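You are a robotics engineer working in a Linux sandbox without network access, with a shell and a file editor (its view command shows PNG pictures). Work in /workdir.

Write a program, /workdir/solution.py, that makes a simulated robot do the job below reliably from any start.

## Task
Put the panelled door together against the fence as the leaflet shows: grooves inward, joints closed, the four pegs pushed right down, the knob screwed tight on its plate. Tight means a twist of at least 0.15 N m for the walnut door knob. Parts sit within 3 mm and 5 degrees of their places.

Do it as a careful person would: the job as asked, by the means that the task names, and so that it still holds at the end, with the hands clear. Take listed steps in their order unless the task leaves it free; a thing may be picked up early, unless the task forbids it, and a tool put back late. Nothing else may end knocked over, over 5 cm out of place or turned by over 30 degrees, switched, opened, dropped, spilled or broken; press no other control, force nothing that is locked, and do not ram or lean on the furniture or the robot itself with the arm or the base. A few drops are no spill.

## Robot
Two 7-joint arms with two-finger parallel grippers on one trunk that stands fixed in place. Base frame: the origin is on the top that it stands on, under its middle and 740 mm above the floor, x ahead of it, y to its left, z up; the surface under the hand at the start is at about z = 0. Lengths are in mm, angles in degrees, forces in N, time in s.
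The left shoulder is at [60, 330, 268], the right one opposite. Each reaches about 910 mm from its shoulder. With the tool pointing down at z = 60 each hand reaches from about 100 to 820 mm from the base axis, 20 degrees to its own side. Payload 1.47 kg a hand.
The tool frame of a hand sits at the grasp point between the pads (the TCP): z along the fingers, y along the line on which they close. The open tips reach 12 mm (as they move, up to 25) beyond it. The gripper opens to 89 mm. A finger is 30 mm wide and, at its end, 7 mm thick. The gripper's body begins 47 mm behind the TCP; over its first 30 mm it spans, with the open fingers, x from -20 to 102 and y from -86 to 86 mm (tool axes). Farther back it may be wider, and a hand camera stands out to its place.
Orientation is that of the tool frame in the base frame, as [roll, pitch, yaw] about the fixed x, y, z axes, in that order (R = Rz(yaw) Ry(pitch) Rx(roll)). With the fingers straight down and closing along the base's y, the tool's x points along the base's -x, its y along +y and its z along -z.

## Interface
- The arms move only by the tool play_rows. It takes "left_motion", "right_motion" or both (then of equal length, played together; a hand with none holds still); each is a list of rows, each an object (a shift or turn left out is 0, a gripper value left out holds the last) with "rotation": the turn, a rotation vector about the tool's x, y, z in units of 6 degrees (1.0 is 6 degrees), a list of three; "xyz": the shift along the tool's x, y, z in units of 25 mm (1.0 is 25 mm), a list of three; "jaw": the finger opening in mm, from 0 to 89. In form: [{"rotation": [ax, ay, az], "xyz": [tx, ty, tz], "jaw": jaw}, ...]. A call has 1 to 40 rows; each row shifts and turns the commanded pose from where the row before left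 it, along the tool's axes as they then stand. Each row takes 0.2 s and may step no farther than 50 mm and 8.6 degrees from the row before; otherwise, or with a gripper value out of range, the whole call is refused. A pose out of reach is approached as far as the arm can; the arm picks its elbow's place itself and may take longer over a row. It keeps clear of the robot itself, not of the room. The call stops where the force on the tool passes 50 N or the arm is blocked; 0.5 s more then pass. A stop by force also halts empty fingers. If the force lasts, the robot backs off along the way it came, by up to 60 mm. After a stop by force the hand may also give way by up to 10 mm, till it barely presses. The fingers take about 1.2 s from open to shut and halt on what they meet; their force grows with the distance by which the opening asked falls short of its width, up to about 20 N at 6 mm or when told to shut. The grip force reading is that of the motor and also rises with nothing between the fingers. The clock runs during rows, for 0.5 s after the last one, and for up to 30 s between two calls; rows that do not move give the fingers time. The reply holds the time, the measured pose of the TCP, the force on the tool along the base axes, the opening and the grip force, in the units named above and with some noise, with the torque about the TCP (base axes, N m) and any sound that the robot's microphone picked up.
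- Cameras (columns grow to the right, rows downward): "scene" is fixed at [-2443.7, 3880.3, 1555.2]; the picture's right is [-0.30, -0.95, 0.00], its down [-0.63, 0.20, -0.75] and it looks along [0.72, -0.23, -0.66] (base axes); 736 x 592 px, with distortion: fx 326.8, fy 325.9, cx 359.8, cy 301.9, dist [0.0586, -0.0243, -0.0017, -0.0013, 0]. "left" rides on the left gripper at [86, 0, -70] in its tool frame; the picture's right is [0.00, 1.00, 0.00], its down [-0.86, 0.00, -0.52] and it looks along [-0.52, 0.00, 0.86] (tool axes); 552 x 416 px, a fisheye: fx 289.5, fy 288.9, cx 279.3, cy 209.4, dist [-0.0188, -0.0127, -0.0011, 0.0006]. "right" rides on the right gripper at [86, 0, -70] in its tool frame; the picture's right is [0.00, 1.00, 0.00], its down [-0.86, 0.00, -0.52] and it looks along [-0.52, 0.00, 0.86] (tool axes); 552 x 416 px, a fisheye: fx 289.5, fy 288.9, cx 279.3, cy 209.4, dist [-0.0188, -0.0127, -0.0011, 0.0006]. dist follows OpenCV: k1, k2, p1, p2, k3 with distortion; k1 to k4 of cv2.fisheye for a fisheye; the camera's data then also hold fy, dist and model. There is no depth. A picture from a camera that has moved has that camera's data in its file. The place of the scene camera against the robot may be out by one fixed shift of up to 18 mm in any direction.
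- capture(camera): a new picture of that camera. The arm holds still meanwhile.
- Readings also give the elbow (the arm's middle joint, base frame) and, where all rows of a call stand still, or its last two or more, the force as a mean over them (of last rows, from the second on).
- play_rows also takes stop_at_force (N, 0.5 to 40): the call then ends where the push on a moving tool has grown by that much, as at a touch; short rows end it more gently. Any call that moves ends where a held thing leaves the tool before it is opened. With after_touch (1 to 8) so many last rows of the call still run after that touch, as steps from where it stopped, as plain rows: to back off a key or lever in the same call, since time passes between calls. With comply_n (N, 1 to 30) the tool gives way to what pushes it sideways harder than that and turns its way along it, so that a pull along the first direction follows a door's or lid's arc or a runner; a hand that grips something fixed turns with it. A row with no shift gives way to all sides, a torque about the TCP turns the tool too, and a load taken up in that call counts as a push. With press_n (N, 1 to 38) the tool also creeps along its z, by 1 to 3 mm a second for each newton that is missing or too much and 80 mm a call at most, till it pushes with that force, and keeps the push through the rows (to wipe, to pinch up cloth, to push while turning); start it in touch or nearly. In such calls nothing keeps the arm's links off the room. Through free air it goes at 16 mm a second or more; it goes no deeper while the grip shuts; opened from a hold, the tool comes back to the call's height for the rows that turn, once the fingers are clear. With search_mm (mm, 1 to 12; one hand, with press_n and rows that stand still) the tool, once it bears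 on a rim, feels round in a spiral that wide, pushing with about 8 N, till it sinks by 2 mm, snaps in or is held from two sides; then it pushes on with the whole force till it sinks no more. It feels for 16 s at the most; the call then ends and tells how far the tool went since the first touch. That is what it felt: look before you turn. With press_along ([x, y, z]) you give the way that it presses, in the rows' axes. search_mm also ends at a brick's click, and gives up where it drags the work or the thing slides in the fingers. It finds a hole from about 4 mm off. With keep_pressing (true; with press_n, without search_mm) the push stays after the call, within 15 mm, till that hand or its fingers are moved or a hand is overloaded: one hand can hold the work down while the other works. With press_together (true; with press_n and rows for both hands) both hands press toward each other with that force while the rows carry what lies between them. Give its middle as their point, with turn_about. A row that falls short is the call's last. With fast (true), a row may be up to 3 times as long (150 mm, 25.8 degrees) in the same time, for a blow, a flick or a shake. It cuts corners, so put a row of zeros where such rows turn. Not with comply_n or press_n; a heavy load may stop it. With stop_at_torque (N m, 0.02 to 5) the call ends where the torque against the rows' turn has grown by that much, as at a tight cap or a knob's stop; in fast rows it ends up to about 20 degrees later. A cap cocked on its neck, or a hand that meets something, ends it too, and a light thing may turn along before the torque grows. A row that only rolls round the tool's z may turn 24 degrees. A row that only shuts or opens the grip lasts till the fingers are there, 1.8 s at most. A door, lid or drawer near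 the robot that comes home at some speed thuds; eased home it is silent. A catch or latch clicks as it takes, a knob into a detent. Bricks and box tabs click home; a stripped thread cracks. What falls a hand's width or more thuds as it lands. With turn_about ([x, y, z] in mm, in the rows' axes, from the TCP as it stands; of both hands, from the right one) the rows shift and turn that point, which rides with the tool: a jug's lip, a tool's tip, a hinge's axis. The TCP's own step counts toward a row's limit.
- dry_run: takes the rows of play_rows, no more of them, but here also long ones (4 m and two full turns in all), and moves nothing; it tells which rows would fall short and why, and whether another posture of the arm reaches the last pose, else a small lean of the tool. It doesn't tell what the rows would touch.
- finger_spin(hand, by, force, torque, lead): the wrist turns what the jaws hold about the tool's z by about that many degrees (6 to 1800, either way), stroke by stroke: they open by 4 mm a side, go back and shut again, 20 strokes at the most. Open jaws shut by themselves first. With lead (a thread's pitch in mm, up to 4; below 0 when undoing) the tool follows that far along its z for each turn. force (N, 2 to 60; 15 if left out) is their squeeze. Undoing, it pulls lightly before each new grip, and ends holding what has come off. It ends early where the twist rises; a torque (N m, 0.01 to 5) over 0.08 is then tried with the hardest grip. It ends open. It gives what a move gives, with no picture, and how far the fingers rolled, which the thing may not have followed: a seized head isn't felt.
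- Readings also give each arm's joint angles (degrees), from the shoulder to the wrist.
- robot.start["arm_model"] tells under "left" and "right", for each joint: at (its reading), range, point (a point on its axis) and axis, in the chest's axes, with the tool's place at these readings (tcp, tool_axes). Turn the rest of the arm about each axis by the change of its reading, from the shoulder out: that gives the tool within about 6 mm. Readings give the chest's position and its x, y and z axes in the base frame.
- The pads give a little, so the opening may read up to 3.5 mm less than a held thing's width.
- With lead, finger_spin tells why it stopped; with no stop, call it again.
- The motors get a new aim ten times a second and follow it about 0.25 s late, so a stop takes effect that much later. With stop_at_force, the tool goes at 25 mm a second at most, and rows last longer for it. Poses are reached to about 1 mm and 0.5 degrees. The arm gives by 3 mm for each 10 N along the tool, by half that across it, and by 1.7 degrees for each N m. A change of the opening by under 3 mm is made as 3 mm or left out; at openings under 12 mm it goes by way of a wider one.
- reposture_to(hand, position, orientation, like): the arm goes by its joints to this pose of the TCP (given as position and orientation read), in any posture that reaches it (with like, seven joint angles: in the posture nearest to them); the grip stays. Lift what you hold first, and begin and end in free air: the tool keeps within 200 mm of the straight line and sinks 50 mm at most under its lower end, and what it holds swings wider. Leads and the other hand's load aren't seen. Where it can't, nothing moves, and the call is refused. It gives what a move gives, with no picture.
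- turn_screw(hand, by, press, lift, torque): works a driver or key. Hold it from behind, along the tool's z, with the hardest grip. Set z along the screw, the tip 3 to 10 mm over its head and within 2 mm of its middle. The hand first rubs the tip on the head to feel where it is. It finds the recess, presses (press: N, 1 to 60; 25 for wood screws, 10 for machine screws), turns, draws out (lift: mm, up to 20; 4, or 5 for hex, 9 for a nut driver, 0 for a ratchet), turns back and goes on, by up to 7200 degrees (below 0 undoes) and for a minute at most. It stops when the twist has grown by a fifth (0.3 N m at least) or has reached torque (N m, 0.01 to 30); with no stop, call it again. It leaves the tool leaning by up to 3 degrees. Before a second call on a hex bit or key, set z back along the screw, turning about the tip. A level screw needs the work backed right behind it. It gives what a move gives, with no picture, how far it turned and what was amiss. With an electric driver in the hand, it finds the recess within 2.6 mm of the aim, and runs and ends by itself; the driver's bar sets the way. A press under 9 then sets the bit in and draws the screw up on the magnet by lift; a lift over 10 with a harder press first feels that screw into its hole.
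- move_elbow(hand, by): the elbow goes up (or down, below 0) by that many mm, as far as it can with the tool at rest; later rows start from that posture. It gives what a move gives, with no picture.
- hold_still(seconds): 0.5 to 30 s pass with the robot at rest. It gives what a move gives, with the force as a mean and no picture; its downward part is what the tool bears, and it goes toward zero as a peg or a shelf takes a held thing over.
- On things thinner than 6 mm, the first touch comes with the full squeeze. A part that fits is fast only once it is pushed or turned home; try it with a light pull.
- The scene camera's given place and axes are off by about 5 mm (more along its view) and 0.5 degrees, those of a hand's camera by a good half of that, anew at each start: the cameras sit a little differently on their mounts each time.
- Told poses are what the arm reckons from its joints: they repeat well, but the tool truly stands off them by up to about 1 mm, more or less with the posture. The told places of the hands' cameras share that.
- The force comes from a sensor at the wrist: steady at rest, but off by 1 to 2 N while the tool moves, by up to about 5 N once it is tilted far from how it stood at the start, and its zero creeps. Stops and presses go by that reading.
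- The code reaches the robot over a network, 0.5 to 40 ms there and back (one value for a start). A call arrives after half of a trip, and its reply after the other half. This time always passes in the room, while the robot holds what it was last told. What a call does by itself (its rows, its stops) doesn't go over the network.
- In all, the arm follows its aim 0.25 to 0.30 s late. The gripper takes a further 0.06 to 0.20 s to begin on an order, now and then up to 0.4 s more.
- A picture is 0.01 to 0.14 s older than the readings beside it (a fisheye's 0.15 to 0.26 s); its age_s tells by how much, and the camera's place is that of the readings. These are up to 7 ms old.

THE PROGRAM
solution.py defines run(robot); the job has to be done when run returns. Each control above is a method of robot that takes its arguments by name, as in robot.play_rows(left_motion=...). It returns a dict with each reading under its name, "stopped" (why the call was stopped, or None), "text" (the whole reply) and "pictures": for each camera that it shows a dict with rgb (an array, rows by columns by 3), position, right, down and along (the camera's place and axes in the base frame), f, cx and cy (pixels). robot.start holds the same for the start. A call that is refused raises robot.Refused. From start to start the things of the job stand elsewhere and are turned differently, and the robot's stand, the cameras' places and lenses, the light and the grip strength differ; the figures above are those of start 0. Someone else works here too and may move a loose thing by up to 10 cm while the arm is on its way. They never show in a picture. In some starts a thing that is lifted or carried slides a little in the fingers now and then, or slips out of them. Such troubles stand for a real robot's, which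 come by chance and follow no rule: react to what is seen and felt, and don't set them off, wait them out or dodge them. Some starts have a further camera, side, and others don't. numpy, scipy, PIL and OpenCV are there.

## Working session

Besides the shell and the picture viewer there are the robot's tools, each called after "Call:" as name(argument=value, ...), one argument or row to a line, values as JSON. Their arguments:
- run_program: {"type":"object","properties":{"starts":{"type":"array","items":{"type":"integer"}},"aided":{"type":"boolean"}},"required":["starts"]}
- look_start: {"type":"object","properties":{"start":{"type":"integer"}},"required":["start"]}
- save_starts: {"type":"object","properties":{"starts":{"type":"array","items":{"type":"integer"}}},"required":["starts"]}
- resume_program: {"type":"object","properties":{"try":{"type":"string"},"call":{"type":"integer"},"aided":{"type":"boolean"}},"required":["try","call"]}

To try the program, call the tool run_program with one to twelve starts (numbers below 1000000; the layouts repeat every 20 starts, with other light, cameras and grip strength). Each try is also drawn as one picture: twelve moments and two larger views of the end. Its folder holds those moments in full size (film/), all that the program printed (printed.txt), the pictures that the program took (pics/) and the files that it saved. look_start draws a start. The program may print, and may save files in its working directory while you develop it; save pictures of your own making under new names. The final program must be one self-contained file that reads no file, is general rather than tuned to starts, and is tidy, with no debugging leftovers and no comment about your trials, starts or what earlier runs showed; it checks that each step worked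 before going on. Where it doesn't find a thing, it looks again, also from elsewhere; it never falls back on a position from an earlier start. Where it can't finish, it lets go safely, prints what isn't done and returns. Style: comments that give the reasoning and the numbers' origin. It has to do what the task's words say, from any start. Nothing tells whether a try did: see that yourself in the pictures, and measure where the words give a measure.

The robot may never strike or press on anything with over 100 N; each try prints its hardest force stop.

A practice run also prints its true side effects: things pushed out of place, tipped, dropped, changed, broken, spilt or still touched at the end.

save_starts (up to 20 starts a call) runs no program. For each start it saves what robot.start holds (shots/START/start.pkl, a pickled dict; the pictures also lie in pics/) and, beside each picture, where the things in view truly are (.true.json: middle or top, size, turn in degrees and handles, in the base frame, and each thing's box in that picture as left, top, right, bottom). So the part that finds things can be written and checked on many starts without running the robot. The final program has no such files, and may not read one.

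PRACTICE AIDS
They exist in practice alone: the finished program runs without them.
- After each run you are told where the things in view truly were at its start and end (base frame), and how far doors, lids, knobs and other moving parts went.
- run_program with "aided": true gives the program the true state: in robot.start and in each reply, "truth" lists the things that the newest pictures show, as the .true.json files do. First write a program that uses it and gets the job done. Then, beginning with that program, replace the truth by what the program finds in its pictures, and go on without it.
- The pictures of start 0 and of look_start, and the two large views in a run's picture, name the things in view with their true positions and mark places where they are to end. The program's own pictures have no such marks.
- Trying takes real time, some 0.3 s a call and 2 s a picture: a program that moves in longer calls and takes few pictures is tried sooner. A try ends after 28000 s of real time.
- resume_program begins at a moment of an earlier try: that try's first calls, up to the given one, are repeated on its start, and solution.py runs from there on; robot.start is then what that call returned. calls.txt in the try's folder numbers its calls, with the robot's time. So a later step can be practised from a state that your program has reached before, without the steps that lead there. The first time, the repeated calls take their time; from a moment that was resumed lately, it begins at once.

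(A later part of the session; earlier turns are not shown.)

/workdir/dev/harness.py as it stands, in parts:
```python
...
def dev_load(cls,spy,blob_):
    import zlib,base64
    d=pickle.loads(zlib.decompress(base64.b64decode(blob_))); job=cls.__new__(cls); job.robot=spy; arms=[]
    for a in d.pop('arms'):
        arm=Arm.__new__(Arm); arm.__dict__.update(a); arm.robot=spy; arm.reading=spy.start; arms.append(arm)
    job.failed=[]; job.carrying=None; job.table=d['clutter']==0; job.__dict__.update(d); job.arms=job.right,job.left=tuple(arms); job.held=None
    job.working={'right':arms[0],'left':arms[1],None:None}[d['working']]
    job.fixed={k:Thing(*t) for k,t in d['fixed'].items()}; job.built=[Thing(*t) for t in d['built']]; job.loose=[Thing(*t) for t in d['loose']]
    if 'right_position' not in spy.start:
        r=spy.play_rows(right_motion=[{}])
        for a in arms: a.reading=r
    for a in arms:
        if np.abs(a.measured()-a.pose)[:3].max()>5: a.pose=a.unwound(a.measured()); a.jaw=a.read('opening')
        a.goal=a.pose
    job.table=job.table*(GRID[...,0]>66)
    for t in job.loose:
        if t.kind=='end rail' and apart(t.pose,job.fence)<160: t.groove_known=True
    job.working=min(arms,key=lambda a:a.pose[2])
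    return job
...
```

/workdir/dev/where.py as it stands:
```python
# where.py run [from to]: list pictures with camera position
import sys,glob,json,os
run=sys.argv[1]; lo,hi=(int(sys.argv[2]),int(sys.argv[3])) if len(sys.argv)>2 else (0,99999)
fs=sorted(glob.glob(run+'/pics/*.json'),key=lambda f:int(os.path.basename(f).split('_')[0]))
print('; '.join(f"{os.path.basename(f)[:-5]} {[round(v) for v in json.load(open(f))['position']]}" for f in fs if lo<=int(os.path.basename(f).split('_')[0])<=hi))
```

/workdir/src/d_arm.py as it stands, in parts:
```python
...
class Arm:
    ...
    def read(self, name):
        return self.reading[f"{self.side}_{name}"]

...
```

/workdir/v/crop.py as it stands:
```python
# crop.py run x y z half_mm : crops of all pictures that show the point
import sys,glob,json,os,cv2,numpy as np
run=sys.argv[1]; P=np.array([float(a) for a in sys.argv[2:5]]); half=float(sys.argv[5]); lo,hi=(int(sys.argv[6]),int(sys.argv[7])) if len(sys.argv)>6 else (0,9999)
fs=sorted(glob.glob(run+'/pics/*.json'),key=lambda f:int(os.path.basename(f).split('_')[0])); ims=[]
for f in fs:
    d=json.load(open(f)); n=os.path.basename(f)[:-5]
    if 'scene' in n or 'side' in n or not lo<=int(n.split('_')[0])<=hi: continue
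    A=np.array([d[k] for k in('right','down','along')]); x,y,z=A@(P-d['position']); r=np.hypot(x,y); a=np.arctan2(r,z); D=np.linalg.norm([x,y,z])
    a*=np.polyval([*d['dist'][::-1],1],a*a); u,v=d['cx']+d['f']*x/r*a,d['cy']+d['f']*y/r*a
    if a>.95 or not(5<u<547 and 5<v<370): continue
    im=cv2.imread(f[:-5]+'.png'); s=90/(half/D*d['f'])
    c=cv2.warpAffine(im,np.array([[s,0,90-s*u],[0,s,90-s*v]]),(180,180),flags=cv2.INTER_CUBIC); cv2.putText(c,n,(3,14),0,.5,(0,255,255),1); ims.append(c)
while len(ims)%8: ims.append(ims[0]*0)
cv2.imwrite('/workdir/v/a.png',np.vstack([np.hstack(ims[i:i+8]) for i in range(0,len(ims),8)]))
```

Call:
run_program(
  starts=[140,141,142,143,144,145,146,147,148,149,150,151],
)

```text
start 140: the program ran to its end; ended at 1106 s after 502 calls; force stops 0; side effects: none; picture: runs/050_start140/film.png
truly, at the start (base frame, mm): hinge stile middle [349.0, 282.0, 9.0], turned -10.0 degrees; knob stile middle [137.0, 156.0, 14.0], turned -160.0 degrees; end rail middle [183.0, 472.0, 9.0], turned -140.0 degrees; narrow rail middle [490.0, -368.0, 9.0], turned 108.0 degrees; end rail middle [575.0, 480.0, 9.0], turned 53.0 degrees; narrow rail middle [376.0, 63.0, 9.0], turned 4.0 degrees; maple panel middle [184.0, -112.0, 9.0], turned 27.0 degrees; maple panel middle [192.0, -272.0, 9.0], turned -144.0 degrees; maple panel middle [341.0, -458.0, 9.0], turned -18.0 degrees; walnut peg middle [408.0, 437.0, 23.0], turned -90.0 degrees; walnut peg middle [452.0, 437.0, 23.0], turned -90.0 degrees; walnut peg middle [408.0, 393.0, 23.0], turned -90.0 degrees; walnut peg middle [452.0, 393.0, 23.0], turned -90.0 degrees; brass knob plate middle [375.0, -360.0, 12.0], turned -90.0 degrees; walnut door knob middle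 [288.0, -202.0, 14.0], turned -89.0 degrees; door leaflet middle [583.0, 0.0, 133.0], turned -90.0 degrees
truly, at the end (base frame, mm): hinge stile middle [422.0, 40.0, 9.0], turned 90.0 degrees; knob stile middle [278.0, 39.0, 14.0], turned -90.0 degrees; end rail middle [350.0, -73.0, 9.0], turned 0.0 degrees; narrow rail middle [350.0, 5.0, 9.0], turned 0.0 degrees; end rail middle [350.0, 153.0, 9.0], turned 180.0 degrees; narrow rail middle [350.0, 76.0, 9.0], turned 0.0 degrees; maple panel middle [350.0, 112.0, 9.0], turned 0.0 degrees; maple panel middle [350.0, 40.0, 9.0], turned 180.0 degrees; maple panel middle [350.0, -31.0, 9.0], turned 0.0 degrees; walnut peg middle [418.0, 153.0, 19.0], turned -75.0 degrees; walnut peg middle [282.0, -74.0, 19.0], turned -74.0 degrees; walnut peg middle [419.0, -74.0, 19.0], turned -165.0 degrees; walnut peg middle [282.0, 152.0, 19.0], turned -105.0 degrees; brass knob plate middle [276.0, 39.0, 20.0], turned -97.0 degrees; walnut door knob middle [275.0, 39.0, 36.0], turned 105.0 degrees; door leaflet middle [583.0, 0.0, 133.0], turned -90.0 degrees
Looking again: the end rail has slipped out.
The door is together.

start 141: the program ran to its end; ended at 1120 s after 522 calls; force stops 0; side effects: none; picture: runs/050_start141/film.png
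truly, at the start (base frame, mm): hinge stile middle [318.0, 101.0, 9.0], turned 2.0 degrees; knob stile middle [363.0, -27.0, 14.0], turned 144.0 degrees; end rail middle [175.0, 242.0, 9.0], turned -89.0 degrees; narrow rail middle [406.0, -203.0, 9.0], turned -145.0 degrees; end rail middle [609.0, 397.0, 9.0], turned -61.0 degrees; narrow rail middle [380.0, -342.0, 9.0], turned 84.0 degrees; maple panel middle [118.0, -185.0, 9.0], turned -120.0 degrees; maple panel middle [206.0, -345.0, 9.0], turned 19.0 degrees; maple panel middle [333.0, -566.0, 9.0], turned -105.0 degrees; walnut peg middle [458.0, 287.0, 23.0], turned -90.0 degrees; walnut peg middle [502.0, 287.0, 23.0], turned -90.0 degrees; walnut peg middle [458.0, 243.0, 23.0], turned -90.0 degrees; walnut peg middle [502.0, 243.0, 23.0], turned -90.0 degrees; brass knob plate middle [425.0, -510.0, 12.0], turned -90.0 degrees; walnut door knob middle [329.0, -462.0, 14.0], turned -48.0 degrees; door leaflet middle [644.0, -106.0, 133.0], turned -89.0 degrees
truly, at the end (base frame, mm): hinge stile middle [472.0, -110.0, 9.0], turned 90.0 degrees; knob stile middle [328.0, -110.0, 14.0], turned -90.0 degrees; end rail middle [400.0, 3.0, 9.0], turned -180.0 degrees; narrow rail middle [400.0, -146.0, 9.0], turned -180.0 degrees; end rail middle [400.0, -223.0, 9.0], turned 0.0 degrees; narrow rail middle [400.0, -75.0, 9.0], turned 0.0 degrees; maple panel middle [400.0, -111.0, 9.0], turned 0.0 degrees; maple panel middle [400.0, -40.0, 9.0], turned 0.0 degrees; maple panel middle [400.0, -182.0, 9.0], turned 0.0 degrees; walnut peg middle [468.0, 4.0, 19.0], turned -105.0 degrees; walnut peg middle [332.0, 2.0, 19.0], turned -75.0 degrees; walnut peg middle [468.0, -223.0, 19.0], turned -134.0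 degrees; walnut peg middle [332.0, -224.0, 19.0], turned -74.0 degrees; brass knob plate middle [326.0, -111.0, 20.0], turned -98.0 degrees; walnut door knob middle [325.0, -110.0, 36.0], turned 105.0 degrees; door leaflet middle [644.0, -106.0, 133.0], turned -89.0 degrees
Looking again: the knob stile has slipped out.
Looking again: the plate has slipped out.
The door is together.

start 142: the program ran to its end; ended at 1040 s after 476 calls; force stops 0; side effects: none; picture: runs/050_start142/film.png
truly, at the start (base frame, mm): hinge stile middle [338.0, 83.0, 9.0], turned 2.0 degrees; knob stile middle [427.0, 165.0, 14.0], turned 6.0 degrees; end rail middle [304.0, 4.0, 9.0], turned 8.0 degrees; narrow rail middle [270.0, -127.0, 9.0], turned 40.0 degrees; end rail middle [347.0, 308.0, 9.0], turned 103.0 degrees; narrow rail middle [377.0, -276.0, 9.0], turned -135.0 degrees; maple panel middle [195.0, -253.0, 9.0], turned 87.0 degrees; maple panel middle [330.0, -380.0, 9.0], turned -8.0 degrees; maple panel middle [355.0, -617.0, 9.0], turned -177.0 degrees; walnut peg middle [458.0, 287.0, 23.0], turned -90.0 degrees; walnut peg middle [502.0, 287.0, 23.0], turned -90.0 degrees; walnut peg middle [458.0, 243.0, 23.0], turned -90.0 degrees; walnut peg middle [502.0, 243.0, 23.0], turned -90.0 degrees; brass knob plate middle [425.0, -510.0, 12.0], turned -90.0 degrees; walnut door knob middle [476.0, -374.0, 14.0], turned -137.0 degrees; door leaflet middle [627.0, -152.0, 133.0], turned -89.0 degrees
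truly, at the end (base frame, mm): hinge stile middle [472.0, -110.0, 9.0], turned 90.0 degrees; knob stile middle [328.0, -110.0, 14.0], turned -90.0 degrees; end rail middle [400.0, 3.0, 9.0], turned 180.0 degrees; narrow rail middle [400.0, -145.0, 9.0], turned 0.0 degrees; end rail middle [400.0, -223.0, 9.0], turned 0.0 degrees; narrow rail middle [400.0, -74.0, 9.0], turned -180.0 degrees; maple panel middle [400.0, -110.0, 9.0], turned 180.0 degrees; maple panel middle [400.0, -38.0, 9.0], turned 0.0 degrees; maple panel middle [400.0, -181.0, 9.0], turned 180.0 degrees; walnut peg middle [468.0, 3.0, 19.0], turned -105.0 degrees; walnut peg middle [332.0, 2.0, 19.0], turned -75.0 degrees; walnut peg middle [468.0, -223.0, 19.0], turned -135.0 degrees; walnut peg middle [332.0, -224.0, 19.0], turned -75.0 degrees; brass knob plate middle [326.0, -111.0, 20.0], turned -90.0 degrees; walnut door knob middle [325.0, -110.0, 36.0], turned 45.0 degrees; door leaflet middle [627.0, -152.0, 133.0], turned -89.0 degrees
The door is together.

start 143: the program ran to its end; ended at 1038 s after 465 calls; force stops 0; side effects: none; picture: runs/050_start143/film.png
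truly, at the start (base frame, mm): hinge stile middle [273.0, 269.0, 9.0], turned 177.0 degrees; knob stile middle [413.0, 72.0, 14.0], turned -1.0 degrees; end rail middle [409.0, -9.0, 9.0], turned -175.0 degrees; narrow rail middle [363.0, -134.0, 9.0], turned -101.0 degrees; end rail middle [263.0, -190.0, 9.0], turned 55.0 degrees; narrow rail middle [340.0, -344.0, 9.0], turned 132.0 degrees; maple panel middle [260.0, -445.0, 9.0], turned -4.0 degrees; maple panel middle [293.0, -556.0, 9.0], turned -126.0 degrees; maple panel middle [368.0, -735.0, 9.0], turned 108.0 degrees; walnut peg middle [458.0, 187.0, 23.0], turned -90.0 degrees; walnut peg middle [502.0, 187.0, 23.0], turned -90.0 degrees; walnut peg middle [458.0, 143.0, 23.0], turned -90.0 degrees; walnut peg middle [502.0, 143.0, 23.0], turned -90.0 degrees; brass knob plate middle [425.0, -610.0, 12.0], turned -90.0 degrees; walnut door knob middle [424.0, -478.0, 14.0], turned -161.0 degrees; door leaflet middle [619.0, -336.0, 133.0], turned -91.0 degrees
truly, at the end (base frame, mm): hinge stile middle [472.0, -211.0, 9.0], turned 90.0 degrees; knob stile middle [328.0, -211.0, 14.0], turned -90.0 degrees; end rail middle [400.0, -324.0, 9.0], turned 0.0 degrees; narrow rail middle [400.0, -246.0, 9.0], turned -180.0 degrees; end rail middle [400.0, -98.0, 9.0], turned -180.0 degrees; narrow rail middle [400.0, -175.0, 9.0], turned -180.0 degrees; maple panel middle [400.0, -139.0, 9.0], turned 1.0 degrees; maple panel middle [400.0, -211.0, 9.0], turned -180.0 degrees; maple panel middle [400.0, -282.0, 9.0], turned -180.0 degrees; walnut peg middle [468.0, -324.0, 19.0], turned -105.0 degrees; walnut peg middle [332.0, -324.0, 19.0], turned -105.0 degrees; walnut peg middle [468.0, -98.0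, 19.0], turned -105.0 degrees; walnut peg middle [332.0, -98.0, 19.0], turned -75.0 degrees; brass knob plate middle [326.0, -211.0, 20.0], turned -90.0 degrees; walnut door knob middle [325.0, -211.0, 36.0], turned -1.0 degrees; door leaflet middle [619.0, -336.0, 133.0], turned -91.0 degrees
Looking again: no clear way for the hand.
The door is together.

start 144: the program ran to its end; ended at 1135 s after 522 calls; force stops 0; side effects: none; picture: runs/050_start144/film.png
truly, at the start (base frame, mm): hinge stile middle [302.0, -23.0, 9.0], turned 1.0 degrees; knob stile middle [470.0, 70.0, 14.0], turned 2.0 degrees; end rail middle [261.0, 165.0, 9.0], turned 53.0 degrees; narrow rail middle [399.0, -137.0, 9.0], turned -45.0 degrees; end rail middle [661.0, 208.0, 9.0], turned -125.0 degrees; narrow rail middle [622.0, -520.0, 9.0], turned 101.0 degrees; maple panel middle [262.0, -340.0, 9.0], turned 83.0 degrees; maple panel middle [208.0, -493.0, 9.0], turned 16.0 degrees; maple panel middle [342.0, -688.0, 9.0], turned 70.0 degrees; walnut peg middle [458.0, 187.0, 23.0], turned -90.0 degrees; walnut peg middle [502.0, 187.0, 23.0], turned -90.0 degrees; walnut peg middle [458.0, 143.0, 23.0], turned -90.0 degrees; walnut peg middle [502.0, 143.0, 23.0], turned -90.0 degrees; brass knob plate middle [425.0, -610.0, 12.0], turned -90.0 degrees; walnut door knob middle [370.0, -344.0, 14.0], turned 165.0 degrees; door leaflet middle [641.0, -221.0, 133.0], turned -91.0 degrees
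truly, at the end (base frame, mm): hinge stile middle [472.0, -210.0, 9.0], turned 90.0 degrees; knob stile middle [328.0, -210.0, 14.0], turned -90.0 degrees; end rail middle [400.0, -97.0, 9.0], turned 180.0 degrees; narrow rail middle [400.0, -245.0, 9.0], turned -180.0 degrees; end rail middle [400.0, -323.0, 9.0], turned 0.0 degrees; narrow rail middle [400.0, -174.0, 9.0], turned 180.0 degrees; maple panel middle [400.0, -138.0, 9.0], turned -180.0 degrees; maple panel middle [401.0, -210.0, 9.0], turned 0.0 degrees; maple panel middle [400.0, -281.0, 9.0], turned -1.0 degrees; walnut peg middle [468.0, -323.0, 19.0], turned -106.0 degrees; walnut peg middle [332.0, -323.0, 19.0], turned -105.0 degrees; walnut peg middle [468.0, -97.0, 19.0], turned -75.0 degrees; walnut peg middle [332.0, -97.0, 19.0], turned -75.0 degrees; brass knob plate middle [325.0, -209.0, 20.0], turned -90.0 degrees; walnut door knob middle [325.0, -210.0, 36.0], turned -39.0 degrees; door leaflet middle [641.0, -221.0, 133.0], turned -91.0 degrees
Looking again: the narrow rail has slipped out.
Looking again: the panel has slipped out.
Looking again: something is in the way of the end rail.
The door is together.

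start 145: the program ran to its end; ended at 1224 s after 639 calls; force stops 0; side effects: none; picture: runs/050_start145/film.png
truly, at the start (base frame, mm): hinge stile middle [256.0, -88.0, 9.0], turned 21.0 degrees; knob stile middle [364.0, 115.0, 14.0], turned -180.0 degrees; end rail middle [303.0, 49.0, 9.0], turned -3.0 degrees; narrow rail middle [400.0, -246.0, 9.0], turned 6.0 degrees; end rail middle [302.0, 253.0, 9.0], turned -54.0 degrees; narrow rail middle [391.0, -368.0, 9.0], turned -105.0 degrees; maple panel middle [252.0, -243.0, 9.0], turned -115.0 degrees; maple panel middle [268.0, -429.0, 9.0], turned -13.0 degrees; maple panel middle [328.0, -622.0, 9.0], turned 29.0 degrees; walnut peg middle [458.0, 237.0, 23.0], turned -90.0 degrees; walnut peg middle [502.0, 237.0, 23.0], turned -90.0 degrees; walnut peg middle [458.0, 193.0, 23.0], turned -90.0 degrees; walnut peg middle [502.0, 193.0, 23.0], turned -90.0 degrees; brass knob plate middle [425.0, -560.0, 12.0], turned -90.0 degrees; walnut door knob middle [413.0, -477.0, 14.0], turned -71.0 degrees; door leaflet middle [631.0, -76.0, 133.0], turned -90.0 degrees
truly, at the end (base frame, mm): hinge stile middle [472.0, -160.0, 9.0], turned 90.0 degrees; knob stile middle [328.0, -159.0, 14.0], turned -90.0 degrees; end rail middle [400.0, -46.0, 9.0], turned 180.0 degrees; narrow rail middle [400.0, -123.0, 9.0], turned 0.0 degrees; end rail middle [400.0, -272.0, 9.0], turned 0.0 degrees; narrow rail middle [400.0, -195.0, 9.0], turned 180.0 degrees; maple panel middle [400.0, -87.0, 9.0], turned 0.0 degrees; maple panel middle [401.0, -159.0, 9.0], turned 0.0 degrees; maple panel middle [401.0, -230.0, 9.0], turned 0.0 degrees; walnut peg middle [468.0, -47.0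, 19.0], turned -91.0 degrees; walnut peg middle [332.0, -46.0, 19.0], turned -91.0 degrees; brass knob plate middle [425.0, -560.0, 12.0], turned -90.0 degrees; walnut door knob middle [413.0, -477.0, 14.0], turned -71.0 degrees
Looking again: the narrow rail has slipped out.
Looking again: the narrow rail lay askew.
Looking again: the peg is not right down.
Looking again: the peg is not right down.
Looking again: the peg is not right down.
Looking again: the peg is not right down.
Looking again: the peg is not right down.
Looking again: the peg is not right down.
Looking again: the peg is not right down.
Looking again: the peg is not right down.
Stopped: too much went wrong. Not done: peg, plate, knob.

start 146: the program ran to its end; ended at 1115 s after 522 calls; force stops 0; side effects: none; picture: runs/050_start146/film.png
truly, at the start (base frame, mm): hinge stile middle [213.0, -86.0, 9.0], turned -5.0 degrees; knob stile middle [385.0, 124.0, 14.0], turned -1.0 degrees; end rail middle [278.0, 201.0, 9.0], turned 6.0 degrees; narrow rail middle [317.0, -177.0, 9.0], turned -20.0 degrees; end rail middle [392.0, 358.0, 9.0], turned 51.0 degrees; narrow rail middle [426.0, -299.0, 9.0], turned 78.0 degrees; maple panel middle [187.0, -293.0, 9.0], turned 0.0 degrees; maple panel middle [405.0, -469.0, 9.0], turned 2.0 degrees; maple panel middle [331.0, -673.0, 9.0], turned -74.0 degrees; walnut peg middle [458.0, 237.0, 23.0], turned -90.0 degrees; walnut peg middle [502.0, 237.0, 23.0], turned -90.0 degrees; walnut peg middle [458.0, 193.0, 23.0], turned -90.0 degrees; walnut peg middle [502.0, 193.0, 23.0], turned -90.0 degrees; brass knob plate middle [425.0, -560.0, 12.0], turned -90.0 degrees; walnut door knob middle [265.0, -361.0, 14.0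], turned 167.0 degrees; door leaflet middle [628.0, -138.0, 133.0], turned -93.0 degrees
truly, at the end (base frame, mm): hinge stile middle [472.0, -161.0, 9.0], turned 90.0 degrees; knob stile middle [328.0, -161.0, 14.0], turned -90.0 degrees; end rail middle [400.0, -48.0, 9.0], turned -180.0 degrees; narrow rail middle [400.0, -196.0, 9.0], turned -180.0 degrees; end rail middle [400.0, -273.0, 9.0], turned 0.0 degrees; narrow rail middle [400.0, -124.0, 9.0], turned 0.0 degrees; maple panel middle [400.0, -89.0, 9.0], turned 0.0 degrees; maple panel middle [400.0, -160.0, 9.0], turned 0.0 degrees; maple panel middle [401.0, -232.0, 9.0], turned 0.0 degrees; walnut peg middle [468.0, -47.0, 19.0], turned -75.0 degrees; walnut peg middle [333.0, -274.0, 19.0], turned -74.0 degrees; walnut peg middle [468.0, -273.0, 19.0], turned -75.0 degrees; walnut peg middle [332.0, -48.0, 19.0], turned -75.0 degrees; brass knob plate middle [326.0, -161.0, 20.0], turned -90.0 degrees; walnut door knob middle [325.0, -161.0, 36.0], turned -6.0 degrees
The door is together.

start 147: the program ran to its end; ended at 1272 s after 579 calls; force stops 0; side effects: none; picture: runs/050_start147/film.png
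truly, at the start (base frame, mm): hinge stile middle [609.0, 255.0, 9.0], turned -90.0 degrees; knob stile middle [181.0, 64.0, 14.0], turned -34.0 degrees; end rail middle [256.0, 222.0, 9.0], turned 12.0 degrees; narrow rail middle [420.0, -128.0, 9.0], turned 16.0 degrees; end rail middle [375.0, 358.0, 9.0], turned 46.0 degrees; narrow rail middle [492.0, -463.0, 9.0], turned 132.0 degrees; maple panel middle [347.0, -332.0, 9.0], turned -109.0 degrees; maple panel middle [291.0, -502.0, 9.0], turned 2.0 degrees; maple panel middle [323.0, -638.0, 9.0], turned -163.0 degrees; walnut peg middle [458.0, 237.0, 23.0], turned -90.0 degrees; walnut peg middle [502.0, 237.0, 23.0], turned -90.0 degrees; walnut peg middle [458.0, 193.0, 23.0], turned -90.0 degrees; walnut peg middle [502.0, 193.0, 23.0], turned -90.0 degrees; brass knob plate middle [425.0, -560.0, 12.0], turned -90.0 degrees; walnut door knob middle [388.0, -503.0, 14.0], turned 101.0 degrees; door leaflet middle [627.0, -119.0, 133.0], turned -87.0 degrees
truly, at the end (base frame, mm): hinge stile middle [472.0, -160.0, 9.0], turned 90.0 degrees; knob stile middle [328.0, -160.0, 14.0], turned -90.0 degrees; end rail middle [400.0, -48.0, 9.0], turned 180.0 degrees; narrow rail middle [400.0, -124.0, 9.0], turned 0.0 degrees; end rail middle [400.0, -273.0, 9.0], turned 0.0 degrees; narrow rail middle [400.0, -195.0, 9.0], turned 180.0 degrees; maple panel middle [400.0, -88.0, 9.0], turned 180.0 degrees; maple panel middle [400.0, -159.0, 9.0], turned 0.0 degrees; maple panel middle [400.0, -230.0, 9.0], turned -180.0 degrees; walnut peg middle [468.0, -47.0, 19.0], turned -75.0 degrees; walnut peg middle [332.0, -273.0, 19.0], turned -75.0 degrees; walnut peg middle [468.0, -273.0, 19.0], turned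 -75.0 degrees; walnut peg middle [332.0, -47.0, 19.0], turned -75.0 degrees; brass knob plate middle [325.0, -161.0, 20.0], turned -90.0 degrees; walnut door knob middle [325.0, -160.0, 36.0], turned -53.0 degrees
Looking again: the door does not lie square against the fence.
The door is together.

start 148: the program ran to its end; ended at 1102 s after 498 calls; force stops 0; side effects: none; picture: runs/050_start148/film.png
truly, at the start (base frame, mm): hinge stile middle [350.0, -79.0, 9.0], turned 141.0 degrees; knob stile middle [296.0, 125.0, 14.0], turned 26.0 degrees; end rail middle [615.0, 378.0, 9.0], turned -129.0 degrees; narrow rail middle [308.0, -282.0, 9.0], turned 22.0 degrees; end rail middle [358.0, 395.0, 9.0], turned -52.0 degrees; narrow rail middle [548.0, -550.0, 9.0], turned -83.0 degrees; maple panel middle [158.0, -176.0, 9.0], turned 73.0 degrees; maple panel middle [223.0, -401.0, 9.0], turned 31.0 degrees; maple panel middle [297.0, -629.0, 9.0], turned 48.0 degrees; walnut peg middle [458.0, 287.0, 23.0], turned -90.0 degrees; walnut peg middle [502.0, 287.0, 23.0], turned -90.0 degrees; walnut peg middle [458.0, 243.0, 23.0], turned -90.0 degrees; walnut peg middle [502.0, 243.0, 23.0], turned -90.0 degrees; brass knob plate middle [425.0, -510.0, 12.0], turned -90.0 degrees; walnut door knob middle [323.0, -348.0, 14.0], turned 81.0 degrees; door leaflet middle [632.0, -136.0, 133.0], turned -95.0 degrees
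truly, at the end (base frame, mm): hinge stile middle [472.0, -110.0, 9.0], turned 90.0 degrees; knob stile middle [328.0, -111.0, 14.0], turned -90.0 degrees; end rail middle [400.0, 3.0, 9.0], turned -180.0 degrees; narrow rail middle [400.0, -74.0, 9.0], turned 0.0 degrees; end rail middle [400.0, -223.0, 9.0], turned 0.0 degrees; narrow rail middle [400.0, -145.0, 9.0], turned 0.0 degrees; maple panel middle [400.0, -38.0, 9.0], turned -180.0 degrees; maple panel middle [400.0, -180.0, 9.0], turned 1.0 degrees; maple panel middle [400.0, -109.0, 9.0], turned 0.0 degrees; walnut peg middle [468.0, 3.0, 19.0], turned -105.0 degrees; walnut peg middle [332.0, 2.0, 19.0], turned -75.0 degrees; walnut peg middle [469.0, -223.0, 19.0], turned -135.0 degrees; walnut peg middle [332.0, -224.0, 19.0], turned -75.0 degrees; brass knob plate middle [326.0, -110.0, 20.0], turned -54.0 degrees; walnut door knob middle [325.0, -111.0, 36.0], turned -90.0 degrees
Looking again: the narrow rail has slipped out.
The door is together.

start 149: the program ran to its end; ended at 1049 s after 491 calls; force stops 0; side effects: none; picture: runs/050_start149/film.png
truly, at the start (base frame, mm): hinge stile middle [185.0, 125.0, 9.0], turned -10.0 degrees; knob stile middle [155.0, 237.0, 14.0], turned -177.0 degrees; end rail middle [215.0, -27.0, 9.0], turned 152.0 degrees; narrow rail middle [370.0, -444.0, 9.0], turned 97.0 degrees; end rail middle [265.0, 339.0, 9.0], turned 30.0 degrees; narrow rail middle [263.0, -153.0, 9.0], turned 160.0 degrees; maple panel middle [248.0, -347.0, 9.0], turned -178.0 degrees; maple panel middle [193.0, -458.0, 9.0], turned 9.0 degrees; maple panel middle [216.0, -639.0, 9.0], turned -45.0 degrees; walnut peg middle [408.0,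 237.0, 23.0], turned -90.0 degrees; walnut peg middle [452.0, 237.0, 23.0], turned -90.0 degrees; walnut peg middle [408.0, 193.0, 23.0], turned -90.0 degrees; walnut peg middle [452.0, 193.0, 23.0], turned -90.0 degrees; brass knob plate middle [375.0, -560.0, 12.0], turned -90.0 degrees; walnut door knob middle [425.0, -362.0, 14.0], turned -25.0 degrees; door leaflet middle [587.0, -203.0, 133.0], turned -90.0 degrees
truly, at the end (base frame, mm): hinge stile middle [422.0, -160.0, 9.0], turned 90.0 degrees; knob stile middle [278.0, -160.0, 14.0], turned -90.0 degrees; end rail middle [350.0, -47.0, 9.0], turned 180.0 degrees; narrow rail middle [350.0, -124.0, 9.0], turned 180.0 degrees; end rail middle [350.0, -272.0, 9.0], turned 0.0 degrees; narrow rail middle [350.0, -195.0, 9.0], turned 0.0 degrees; maple panel middle [350.0, -88.0, 9.0], turned -180.0 degrees; maple panel middle [350.0, -230.0, 9.0], turned 0.0 degrees; maple panel middle [350.0, -159.0, 9.0], turned 0.0 degrees; walnut peg middle [418.0, -47.0, 19.0], turned -75.0 degrees; walnut peg middle [282.0, -272.0, 19.0], turned -74.0 degrees; walnut peg middle [418.0, -273.0, 19.0], turned -105.0 degrees; walnut peg middle [282.0, -46.0, 19.0], turned -75.0 degrees; brass knob plate middle [276.0, -159.0, 20.0], turned -91.0 degrees; walnut door knob middle [275.0, -160.0, 36.0], turned 145.0 degrees
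Looking again: the narrow rail is not where it was.
The door is together.

start 150: the program ran to its end; ended at 962 s after 431 calls; force stops 0; side effects: none; picture: runs/050_start150/film.png
truly, at the start (base frame, mm): hinge stile middle [426.0, 130.0, 9.0], turned -2.0 degrees; knob stile middle [375.0, 190.0, 14.0], turned -1.0 degrees; end rail middle [300.0, 35.0, 9.0], turned -19.0 degrees; narrow rail middle [416.0, -200.0, 9.0], turned 89.0 degrees; end rail middle [180.0, 217.0, 9.0], turned -76.0 degrees; narrow rail middle [368.0, -84.0, 9.0], turned -163.0 degrees; maple panel middle [305.0, -258.0, 9.0], turned -149.0 degrees; maple panel middle [321.0, -376.0, 9.0], turned -8.0 degrees; maple panel middle [198.0, -552.0, 9.0], turned -28.0 degrees; walnut peg middle [458.0, 287.0, 23.0], turned -90.0 degrees; walnut peg middle [502.0, 287.0, 23.0], turned -90.0 degrees; walnut peg middle [458.0, 243.0, 23.0], turned -90.0 degrees; walnut peg middle [502.0, 243.0, 23.0], turned -90.0 degrees; brass knob plate middle [425.0, -510.0, 12.0], turned -90.0 degrees; walnut door knob middle [439.0, -361.0, 14.0], turned -1.0 degrees; door leaflet middle [641.0, -153.0, 133.0], turned -88.0 degrees
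truly, at the end (base frame, mm): hinge stile middle [472.0, -109.0, 9.0], turned 90.0 degrees; knob stile middle [328.0, -110.0, 14.0], turned -90.0 degrees; end rail middle [400.0, 3.0, 9.0], turned -180.0 degrees; narrow rail middle [400.0, -146.0, 9.0], turned 0.0 degrees; end rail middle [400.0, -223.0, 9.0], turned 0.0 degrees; narrow rail middle [400.0, -74.0, 9.0], turned 0.0 degrees; maple panel middle [400.0, -38.0, 9.0], turned -179.0 degrees; maple panel middle [401.0, -110.0, 9.0], turned 0.0 degrees; maple panel middle [400.0, -181.0, 9.0], turned 0.0 degrees; walnut peg middle [468.0, 4.0, 19.0], turned -130.0 degrees; walnut peg middle [332.0, 2.0, 19.0], turned -75.0 degrees; walnut peg middle [468.0, -223.0, 19.0], turned -135.0 degrees; walnut peg middle [332.0, -224.0, 19.0], turned -104.0 degrees; brass knob plate middle [326.0, -110.0, 20.0], turned -90.0 degrees; walnut door knob middle [325.0, -110.0, 36.0], turned -164.0 degrees; door leaflet middle [641.0, -153.0, 133.0], turned -88.0 degrees
The door is together.

start 151: the program ran to its end; ended at 1139 s after 527 calls; force stops 0; side effects: none; picture: runs/050_start151/film.png
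truly, at the start (base frame, mm): hinge stile middle [157.0, 80.0, 9.0], turned -100.0 degrees; knob stile middle [481.0, 178.0, 14.0], turned -9.0 degrees; end rail middle [253.0, 395.0, 9.0], turned -173.0 degrees; narrow rail middle [380.0, -249.0, 9.0], turned -5.0 degrees; end rail middle [615.0, 312.0, 9.0], turned 50.0 degrees; narrow rail middle [371.0, -75.0, 9.0], turned 62.0 degrees; maple panel middle [222.0, -246.0, 9.0], turned -35.0 degrees; maple panel middle [239.0, -408.0, 9.0], turned 13.0 degrees; maple panel middle [247.0, -535.0, 9.0], turned -5.0 degrees; walnut peg middle [458.0, 287.0, 23.0], turned -90.0 degrees; walnut peg middle [502.0, 287.0, 23.0], turned -90.0 degrees; walnut peg middle [458.0, 243.0, 23.0], turned -90.0 degrees; walnut peg middle [502.0, 243.0, 23.0], turned -90.0 degrees; brass knob plate middle [425.0, -510.0, 12.0], turned -90.0 degrees; walnut door knob middle [525.0, -447.0, 14.0], turned -22.0 degrees; door leaflet middle [632.0, -116.0, 133.0], turned -89.0 degrees
truly, at the end (base frame, mm): hinge stile middle [472.0, -111.0, 9.0], turned 90.0 degrees; knob stile middle [328.0, -111.0, 14.0], turned -90.0 degrees; end rail middle [400.0, -224.0, 9.0], turned 0.0 degrees; narrow rail middle [400.0, -148.0, 9.0], turned 0.0 degrees; end rail middle [400.0, 2.0, 9.0], turned -180.0 degrees; narrow rail middle [400.0, -76.0, 9.0], turned 0.0 degrees; maple panel middle [400.0, -40.0, 9.0], turned 0.0 degrees; maple panel middle [400.0, -183.0, 9.0], turned 0.0 degrees; maple panel middle [400.0, -112.0, 9.0], turned 0.0 degrees; walnut peg middle [468.0, 2.0, 19.0], turned -105.0 degrees; walnut peg middle [332.0, 1.0, 19.0], turned -75.0 degrees; walnut peg middle [468.0, -224.0, 19.0], turned -135.0 degrees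; walnut peg middle [332.0, -225.0, 19.0], turned -105.0 degrees; brass knob plate middle [325.0, -112.0, 20.0], turned -89.0 degrees; walnut door knob middle [325.0, -111.0, 36.0], turned 100.0 degrees; door leaflet middle [632.0, -116.0, 133.0], turned -89.0 degrees
Looking again: the peg has slipped out.
The door is together.
```

```bash
cd /workdir && python3 dev/where.py runs/050_start145 480 640; python3 v/crop.py runs/050_start145 332 -273 20 45 480 700
```

```text
480_right [376, 30, 157]; 494_left [575, 196, 149]; 500_left [409, -314, 159]; 513_right [486, -170, 389]; 516_right [526, -583, 390]; 519_right [463, -514, 390]; 522_right [526, -159, 390]; 524_right [385, -384, 389]; 527_left [527, 131, 390]; 529_left [441, 100, 390]; 539_right [486, -170, 390]; 542_right [526, -584, 391]; 544_right [462, -514, 390]; 548_right [526, -159, 389]; 550_right [386, -384, 390]; 553_left [527, 131, 390]; 555_left [441, 101, 390]; 565_right [486, -169, 389]; 568_right [526, -585, 389]; 570_right [463, -513, 389]; 573_right [526, -158, 390]; 576_right [385, -384, 391]; 579_left [527, 131, 390]; 581_left [442, 100, 390]; 591_right [486, -170, 389]; 594_right [525, -585, 389]; 596_right [462, -513, 389]; 599_right [526, -159, 389]; 601_right [386, -384, 390]; 604_left [526, 131, 390]; 606_left [440, 100, 391]; 618_right [486, -170, 389]; 621_right [526, -585, 390]; 623_right [462, -514, 390]; 626_right [526, -159, 389]; 628_right [386, -385, 390]; 631_left [527, 132, 390]; 633_left [440, 100, 391]
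```

View /workdir/v/a.png

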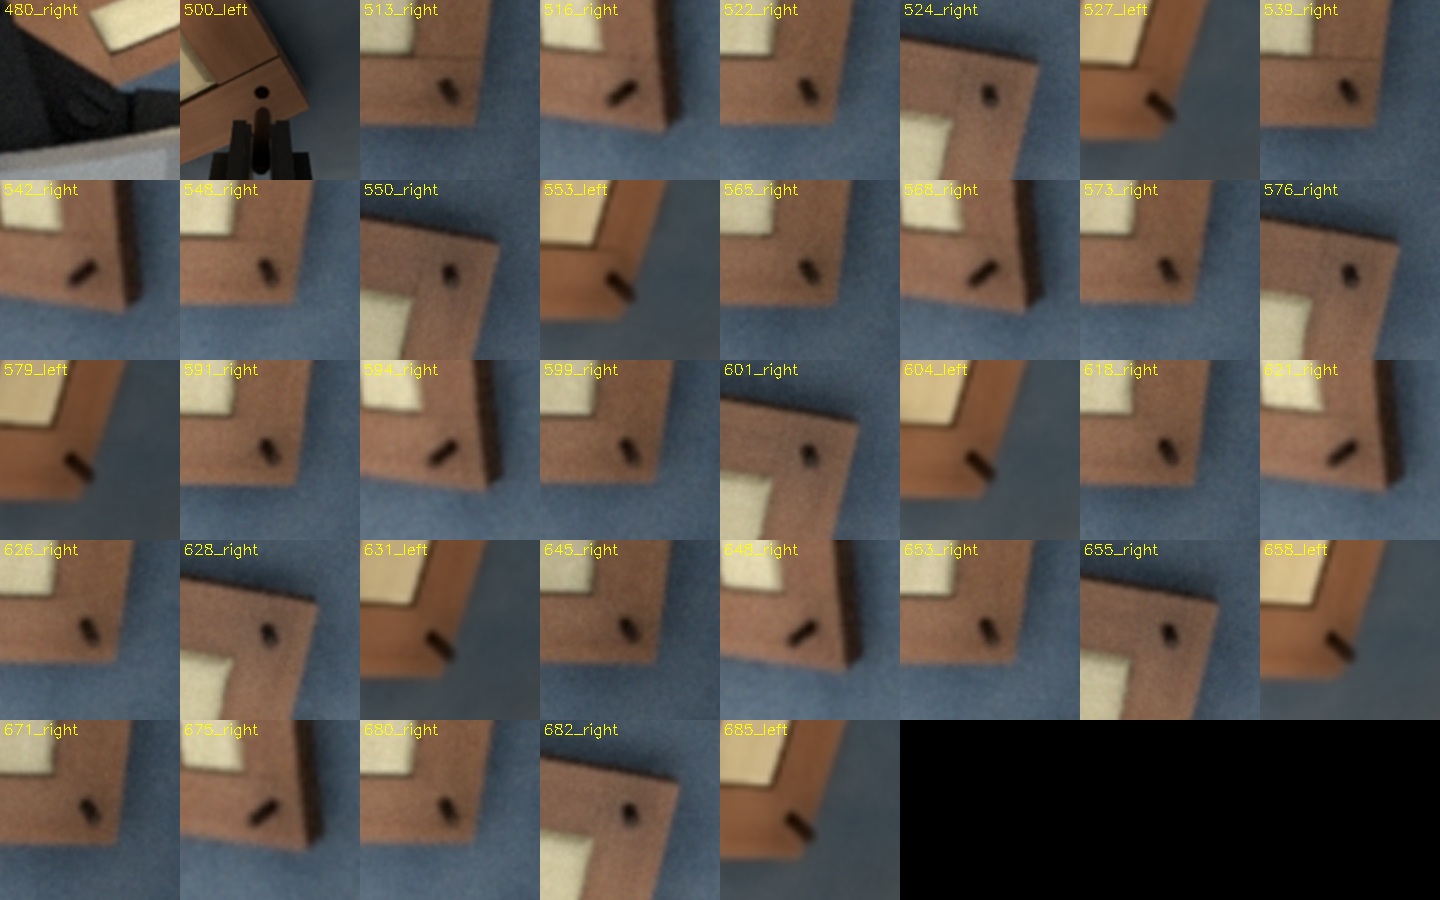

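```bash
cd /workdir && ls runs/050_start145/pics/*.png | sed 's/.*\///' | grep -v '^000' | grep -n '500_left'; k=$(ls runs/050_start145/pics/*.png | sed 's/.*\///' | grep -v '^000' | grep -n '500_left' | cut -d: -f1); n=$(grep capture runs/050_start145/calls.txt | sed -n ${k}p | cut -d' ' -f1); sed -n "$((n-8)),$((n+42))p" runs/050_start145/calls.txt | sed 's/play_rows/p/' | tr '\n' ';'; cat dev/peek.py
```

```text
86:500_left.png
444 864.5 s p;445 867.5 s p;446 867.5 s capture;447 869.5 s p;448 870.6 s p;449 871.6 s p;450 873.8 s p;451 876.5 s p;452 876.5 s capture;453 877.5 s p;454 880.5 s p;455 882.6 s p;456 883.7 s p;457 885.1 s p;458 886.7 s p;459 890.8 s p;460 892.2 s p;461 894.9 s p;462 897.6 s p;463 899.6 s p;464 901.9 s p;465 901.9 s capture;466 904.5 s p;467 906.2 s p;468 906.2 s capture;469 910.0 s p;470 910.0 s capture;471 911.9 s p;472 913.7 s p;473 913.7 s capture;474 916.6 s p;475 916.6 s capture;476 919.2 s p;477 921.5 s p;478 921.5 s capture;479 925.3 s p;480 925.3 s capture;481 929.9 s p;482 931.4 s p;483 935.6 s p;484 936.9 s p;485 939.5 s p;486 942.2 s p;487 944.2 s p;488 945.2 s move_elbow;489 947.5 s p;490 947.5 s capture;491 950.1 s p;492 951.8 s p;493 951.8 s capture;494 955.6 s p;def run(robot):
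    s=robot.start
    for k in ('clock','stopped','right_position','right_orientation','right_force','right_torque','right_opening','right_finger_force','right_joint angles'):
        print(k,s.get(k),end='; ')
    r=robot.capture(camera='right')
    print([(t['name'],t['centre'],t['yaw'],t['tilt']) for t in r['truth'] if 'end rail' in t['name'] or 'hinge' in t['name']])
```

```bash
cd /workdir && cat > solution.py <<'EOF'
def run(robot):
    s=robot.start
    for k in ('clock','stopped','left_position','left_orientation','left_force','left_torque','left_opening','left_finger_force','left_joint angles','left_elbow'):
        print(k,s.get(k),end='; ')
    r=robot.capture(camera='left')
    print([(t['name'],t['centre'],t['tilt']) for t in r['truth'] if 'peg' in t['name']])
    r=robot.play_rows(left_motion=[{'xyz':[0,0,-1]},{},{}])
    print(r['left_position'],r['left_force'])
    r=robot.capture(camera='left')
EOF
```

```text
(no output)
```

Call:
resume_program(
  try="050_start145",
  call=459,
  aided=true,
)

```text
start 145: the program ran to its end; ended at 892 s after 3 calls; force stops 0; side effects: none; picture: runs/051_start145/film.png
truly, at the start (base frame, mm): hinge stile middle [256.0, -88.0, 9.0], turned 21.0 degrees; knob stile middle [364.0, 115.0, 14.0], turned -180.0 degrees; end rail middle [303.0, 49.0, 9.0], turned -3.0 degrees; narrow rail middle [400.0, -246.0, 9.0], turned 6.0 degrees; end rail middle [302.0, 253.0, 9.0], turned -54.0 degrees; narrow rail middle [391.0, -368.0, 9.0], turned -105.0 degrees; maple panel middle [252.0, -243.0, 9.0], turned -115.0 degrees; maple panel middle [268.0, -429.0, 9.0], turned -13.0 degrees; maple panel middle [328.0, -622.0, 9.0], turned 29.0 degrees; walnut peg middle [458.0, 237.0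, 23.0], turned -90.0 degrees; walnut peg middle [502.0, 237.0, 23.0], turned -90.0 degrees; walnut peg middle [458.0, 193.0, 23.0], turned -90.0 degrees; walnut peg middle [502.0, 193.0, 23.0], turned -90.0 degrees; brass knob plate middle [425.0, -560.0, 12.0], turned -90.0 degrees; walnut door knob middle [413.0, -477.0, 14.0], turned -71.0 degrees; door leaflet middle [631.0, -76.0, 133.0], turned -90.0 degrees
truly, at the end (base frame, mm): hinge stile middle [472.0, -160.0, 9.0], turned 90.0 degrees; knob stile middle [328.0, -159.0, 14.0], turned -90.0 degrees; end rail middle [400.0, -46.0, 9.0], turned 179.0 degrees; narrow rail middle [400.0, -123.0, 9.0], turned 0.0 degrees; end rail middle [400.0, -272.0, 9.0], turned -1.0 degrees; narrow rail middle [400.0, -195.0, 9.0], turned 180.0 degrees; maple panel middle [400.0, -87.0, 9.0], turned 0.0 degrees; maple panel middle [401.0, -159.0, 9.0], turned 0.0 degrees; maple panel middle [401.0, -230.0, 9.0], turned 0.0 degrees; walnut peg middle [468.0, -47.0, 19.0], turned -91.0 degrees; walnut peg middle [332.0, -272.0, 19.0], turned -91.0 degrees; walnut peg middle [468.0, -273.0, 19.0], turned -90.0 degrees; walnut peg middle [332.0, -45.0, 19.0], turned -90.0 degrees; brass knob plate middle [425.0, -560.0, 12.0], turned -90.0 degrees; walnut door knob middle [413.0, -477.0, 14.0], turned -71.0 degrees; door leaflet middle [631.0, -76.0, 133.0], turned -90.0 degrees
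clock 890.8; stopped None; left_position [331.2, -269.8, 59.7]; left_orientation [179.8, -0.3, -30.0]; left_force [-0.5, 0.4, 3.0]; left_torque [-0.02, -0.05, -0.01]; left_opening 0.0; left_finger_force 14.8; left_joint angles [59.2, 47.8, 9.4, 75.5, -8.3, 57.0, 40.1]; left_elbow [181.0, 109.1, 426.0]; [('walnut peg', [468.0, -47.0, 19.0], 0), ('walnut peg', [332.0, -272.0, 19.0], 1), ('walnut peg', [468.0, -273.0, 19.0], 0), ('walnut peg', [332.0, -45.0, 19.0], 0)]
[330.6, -268.8, 81.5] [-0.5, 0.3, -0.3]
```

```bash
cd /workdir && cat > v/t.py <<'EOF'
import re,glob,numpy as np
R=[]
for f in sorted(glob.glob('runs/0[34]*/log.txt')):
    L=open(f).read().split('\n')
    for i,l in enumerate(L):
        if l.startswith('> press_top peg') or l.startswith('> press_top knob'):
            for m in L[i+1:i+9]:
                if 'stop_at_force' in m:
                    p=[float(x) for x in re.search(r' p\[([^]]*)\]',m).group(1).split(',')]; F=[float(x) for x in re.search(r' F\[([^]]*)\]',m).group(1).split(',')]
                    R.append((l.split()[2][:3],round(p[2],1),F[2],'stop' if 'stopped' in m else '',m.split()[2],[round(x) for x in p[:2]],f[5:17])); break
for kind in ('peg','kno'):
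    Q=sorted(r for r in R if r[0]==kind); print(len(Q))
    for r in Q[:12]+Q[len(Q)//2:len(Q)//2+3]+Q[-6:]: print(r)
EOF
python3 v/t.py; ls runs/051_start145/pics
```

```text
136
('peg', 61.2, 6.8, '', 'l', [418, -175], '041_start115')
('peg', 61.2, 7.3, '', 'l', [417, -173], '031_start98/')
('peg', 61.3, 8.8, '', 'r', [334, -96], '031_start96/')
('peg', 61.3, 9.4, '', 'l', [283, -175], '041_start115')
('peg', 61.4, 7.9, '', 'r', [470, -96], '031_start96/')
('peg', 61.5, 7.9, '', 'l', [282, -175], '031_start98/')
('peg', 61.5, 10.3, '', 'l', [419, 51], '041_start115')
('peg', 61.5, 11.3, '', 'r', [469, -324], '031_start96/')
('peg', 61.5, 11.6, '', 'r', [334, -322], '031_start96/')
('peg', 61.6, 6.0, '', 'l', [468, -224], '041_start110')
('peg', 61.6, 10.8, '', 'l', [418, 53], '031_start98/')
('peg', 61.6, 11.3, '', 'l', [281, 51], '041_start115')
('peg', 62.1, 13.3, '', 'r', [333, -325], '041_start114')
('peg', 62.1, 15.6, '', 'l', [334, 0], '041_start119')
('peg', 62.2, 6.1, '', 'l', [331, -273], '031_start85/')
('peg', 62.6, 7.7, '', 'l', [469, -225], '030_start71/')
('peg', 62.6, 9.2, '', 'l', [420, 52], '041_start118')
('peg', 62.6, 11.0, '', 'r', [470, -322], '031_start83/')
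('peg', 62.6, 12.6, '', 'l', [284, 50], '041_start118')
('peg', 62.7, 8.5, '', 'l', [334, -227], '030_start71/')
('peg', 63.0, 14.7, '', 'r', [470, -224], '041_start113')
36
('kno', 72.9, 1.4, 'stop', 'r', [274, -62], '041_start118')
('kno', 73.4, 7.0, '', 'r', [325, -210], '031_start96/')
('kno', 73.5, 9.1, '', 'r', [324, -110], '030_start68/')
('kno', 73.5, 9.7, '', 'r', [325, -110], '031_start82/')
('kno', 73.6, 0.6, 'stop', 'r', [276, -60], '030_start75/')
('kno', 73.6, 1.1, 'stop', 'r', [276, 40], '031_start80/')
('kno', 73.6, 1.3, 'stop', 'r', [275, -162], '030_start69/')
('kno', 73.7, 0.2, 'stop', 'r', [274, -60], '031_start98/')
('kno', 73.7, 0.5, 'stop', 'r', [325, -111], '030_start73/')
('kno', 73.7, 0.9, 'stop', 'r', [325, -109], '041_start119')
('kno', 73.7, 7.1, '', 'r', [326, -162], '030_start65/')
('kno', 73.7, 7.7, '', 'r', [325, -208], '041_start116')
('kno', 73.9, 1.1, 'stop', 'r', [326, -161], '031_start85/')
('kno', 73.9, 5.8, '', 'l', [225, -212], '031_start97/')
('kno', 73.9, 6.0, '', 'l', [226, -212], '041_start117')
('kno', 74.3, 0.2, 'stop', 'r', [325, -159], '041_start106')
('kno', 74.3, 1.1, 'stop', 'r', [325, -208], '031_start83/')
('kno', 74.3, 1.3, 'stop', 'r', [325, -160], '030_start66/')
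('kno', 74.3, 5.8, '', 'l', [226, -211], '030_start77/')
('kno', 74.9, 0.1, 'stop', 'r', [326, -110], '041_start113')
('kno', 75.3, 0.3, 'stop', 'r', [327, -109], '030_start71/')
509_left.json
509_left.png
511_left.json
511_left.png
```

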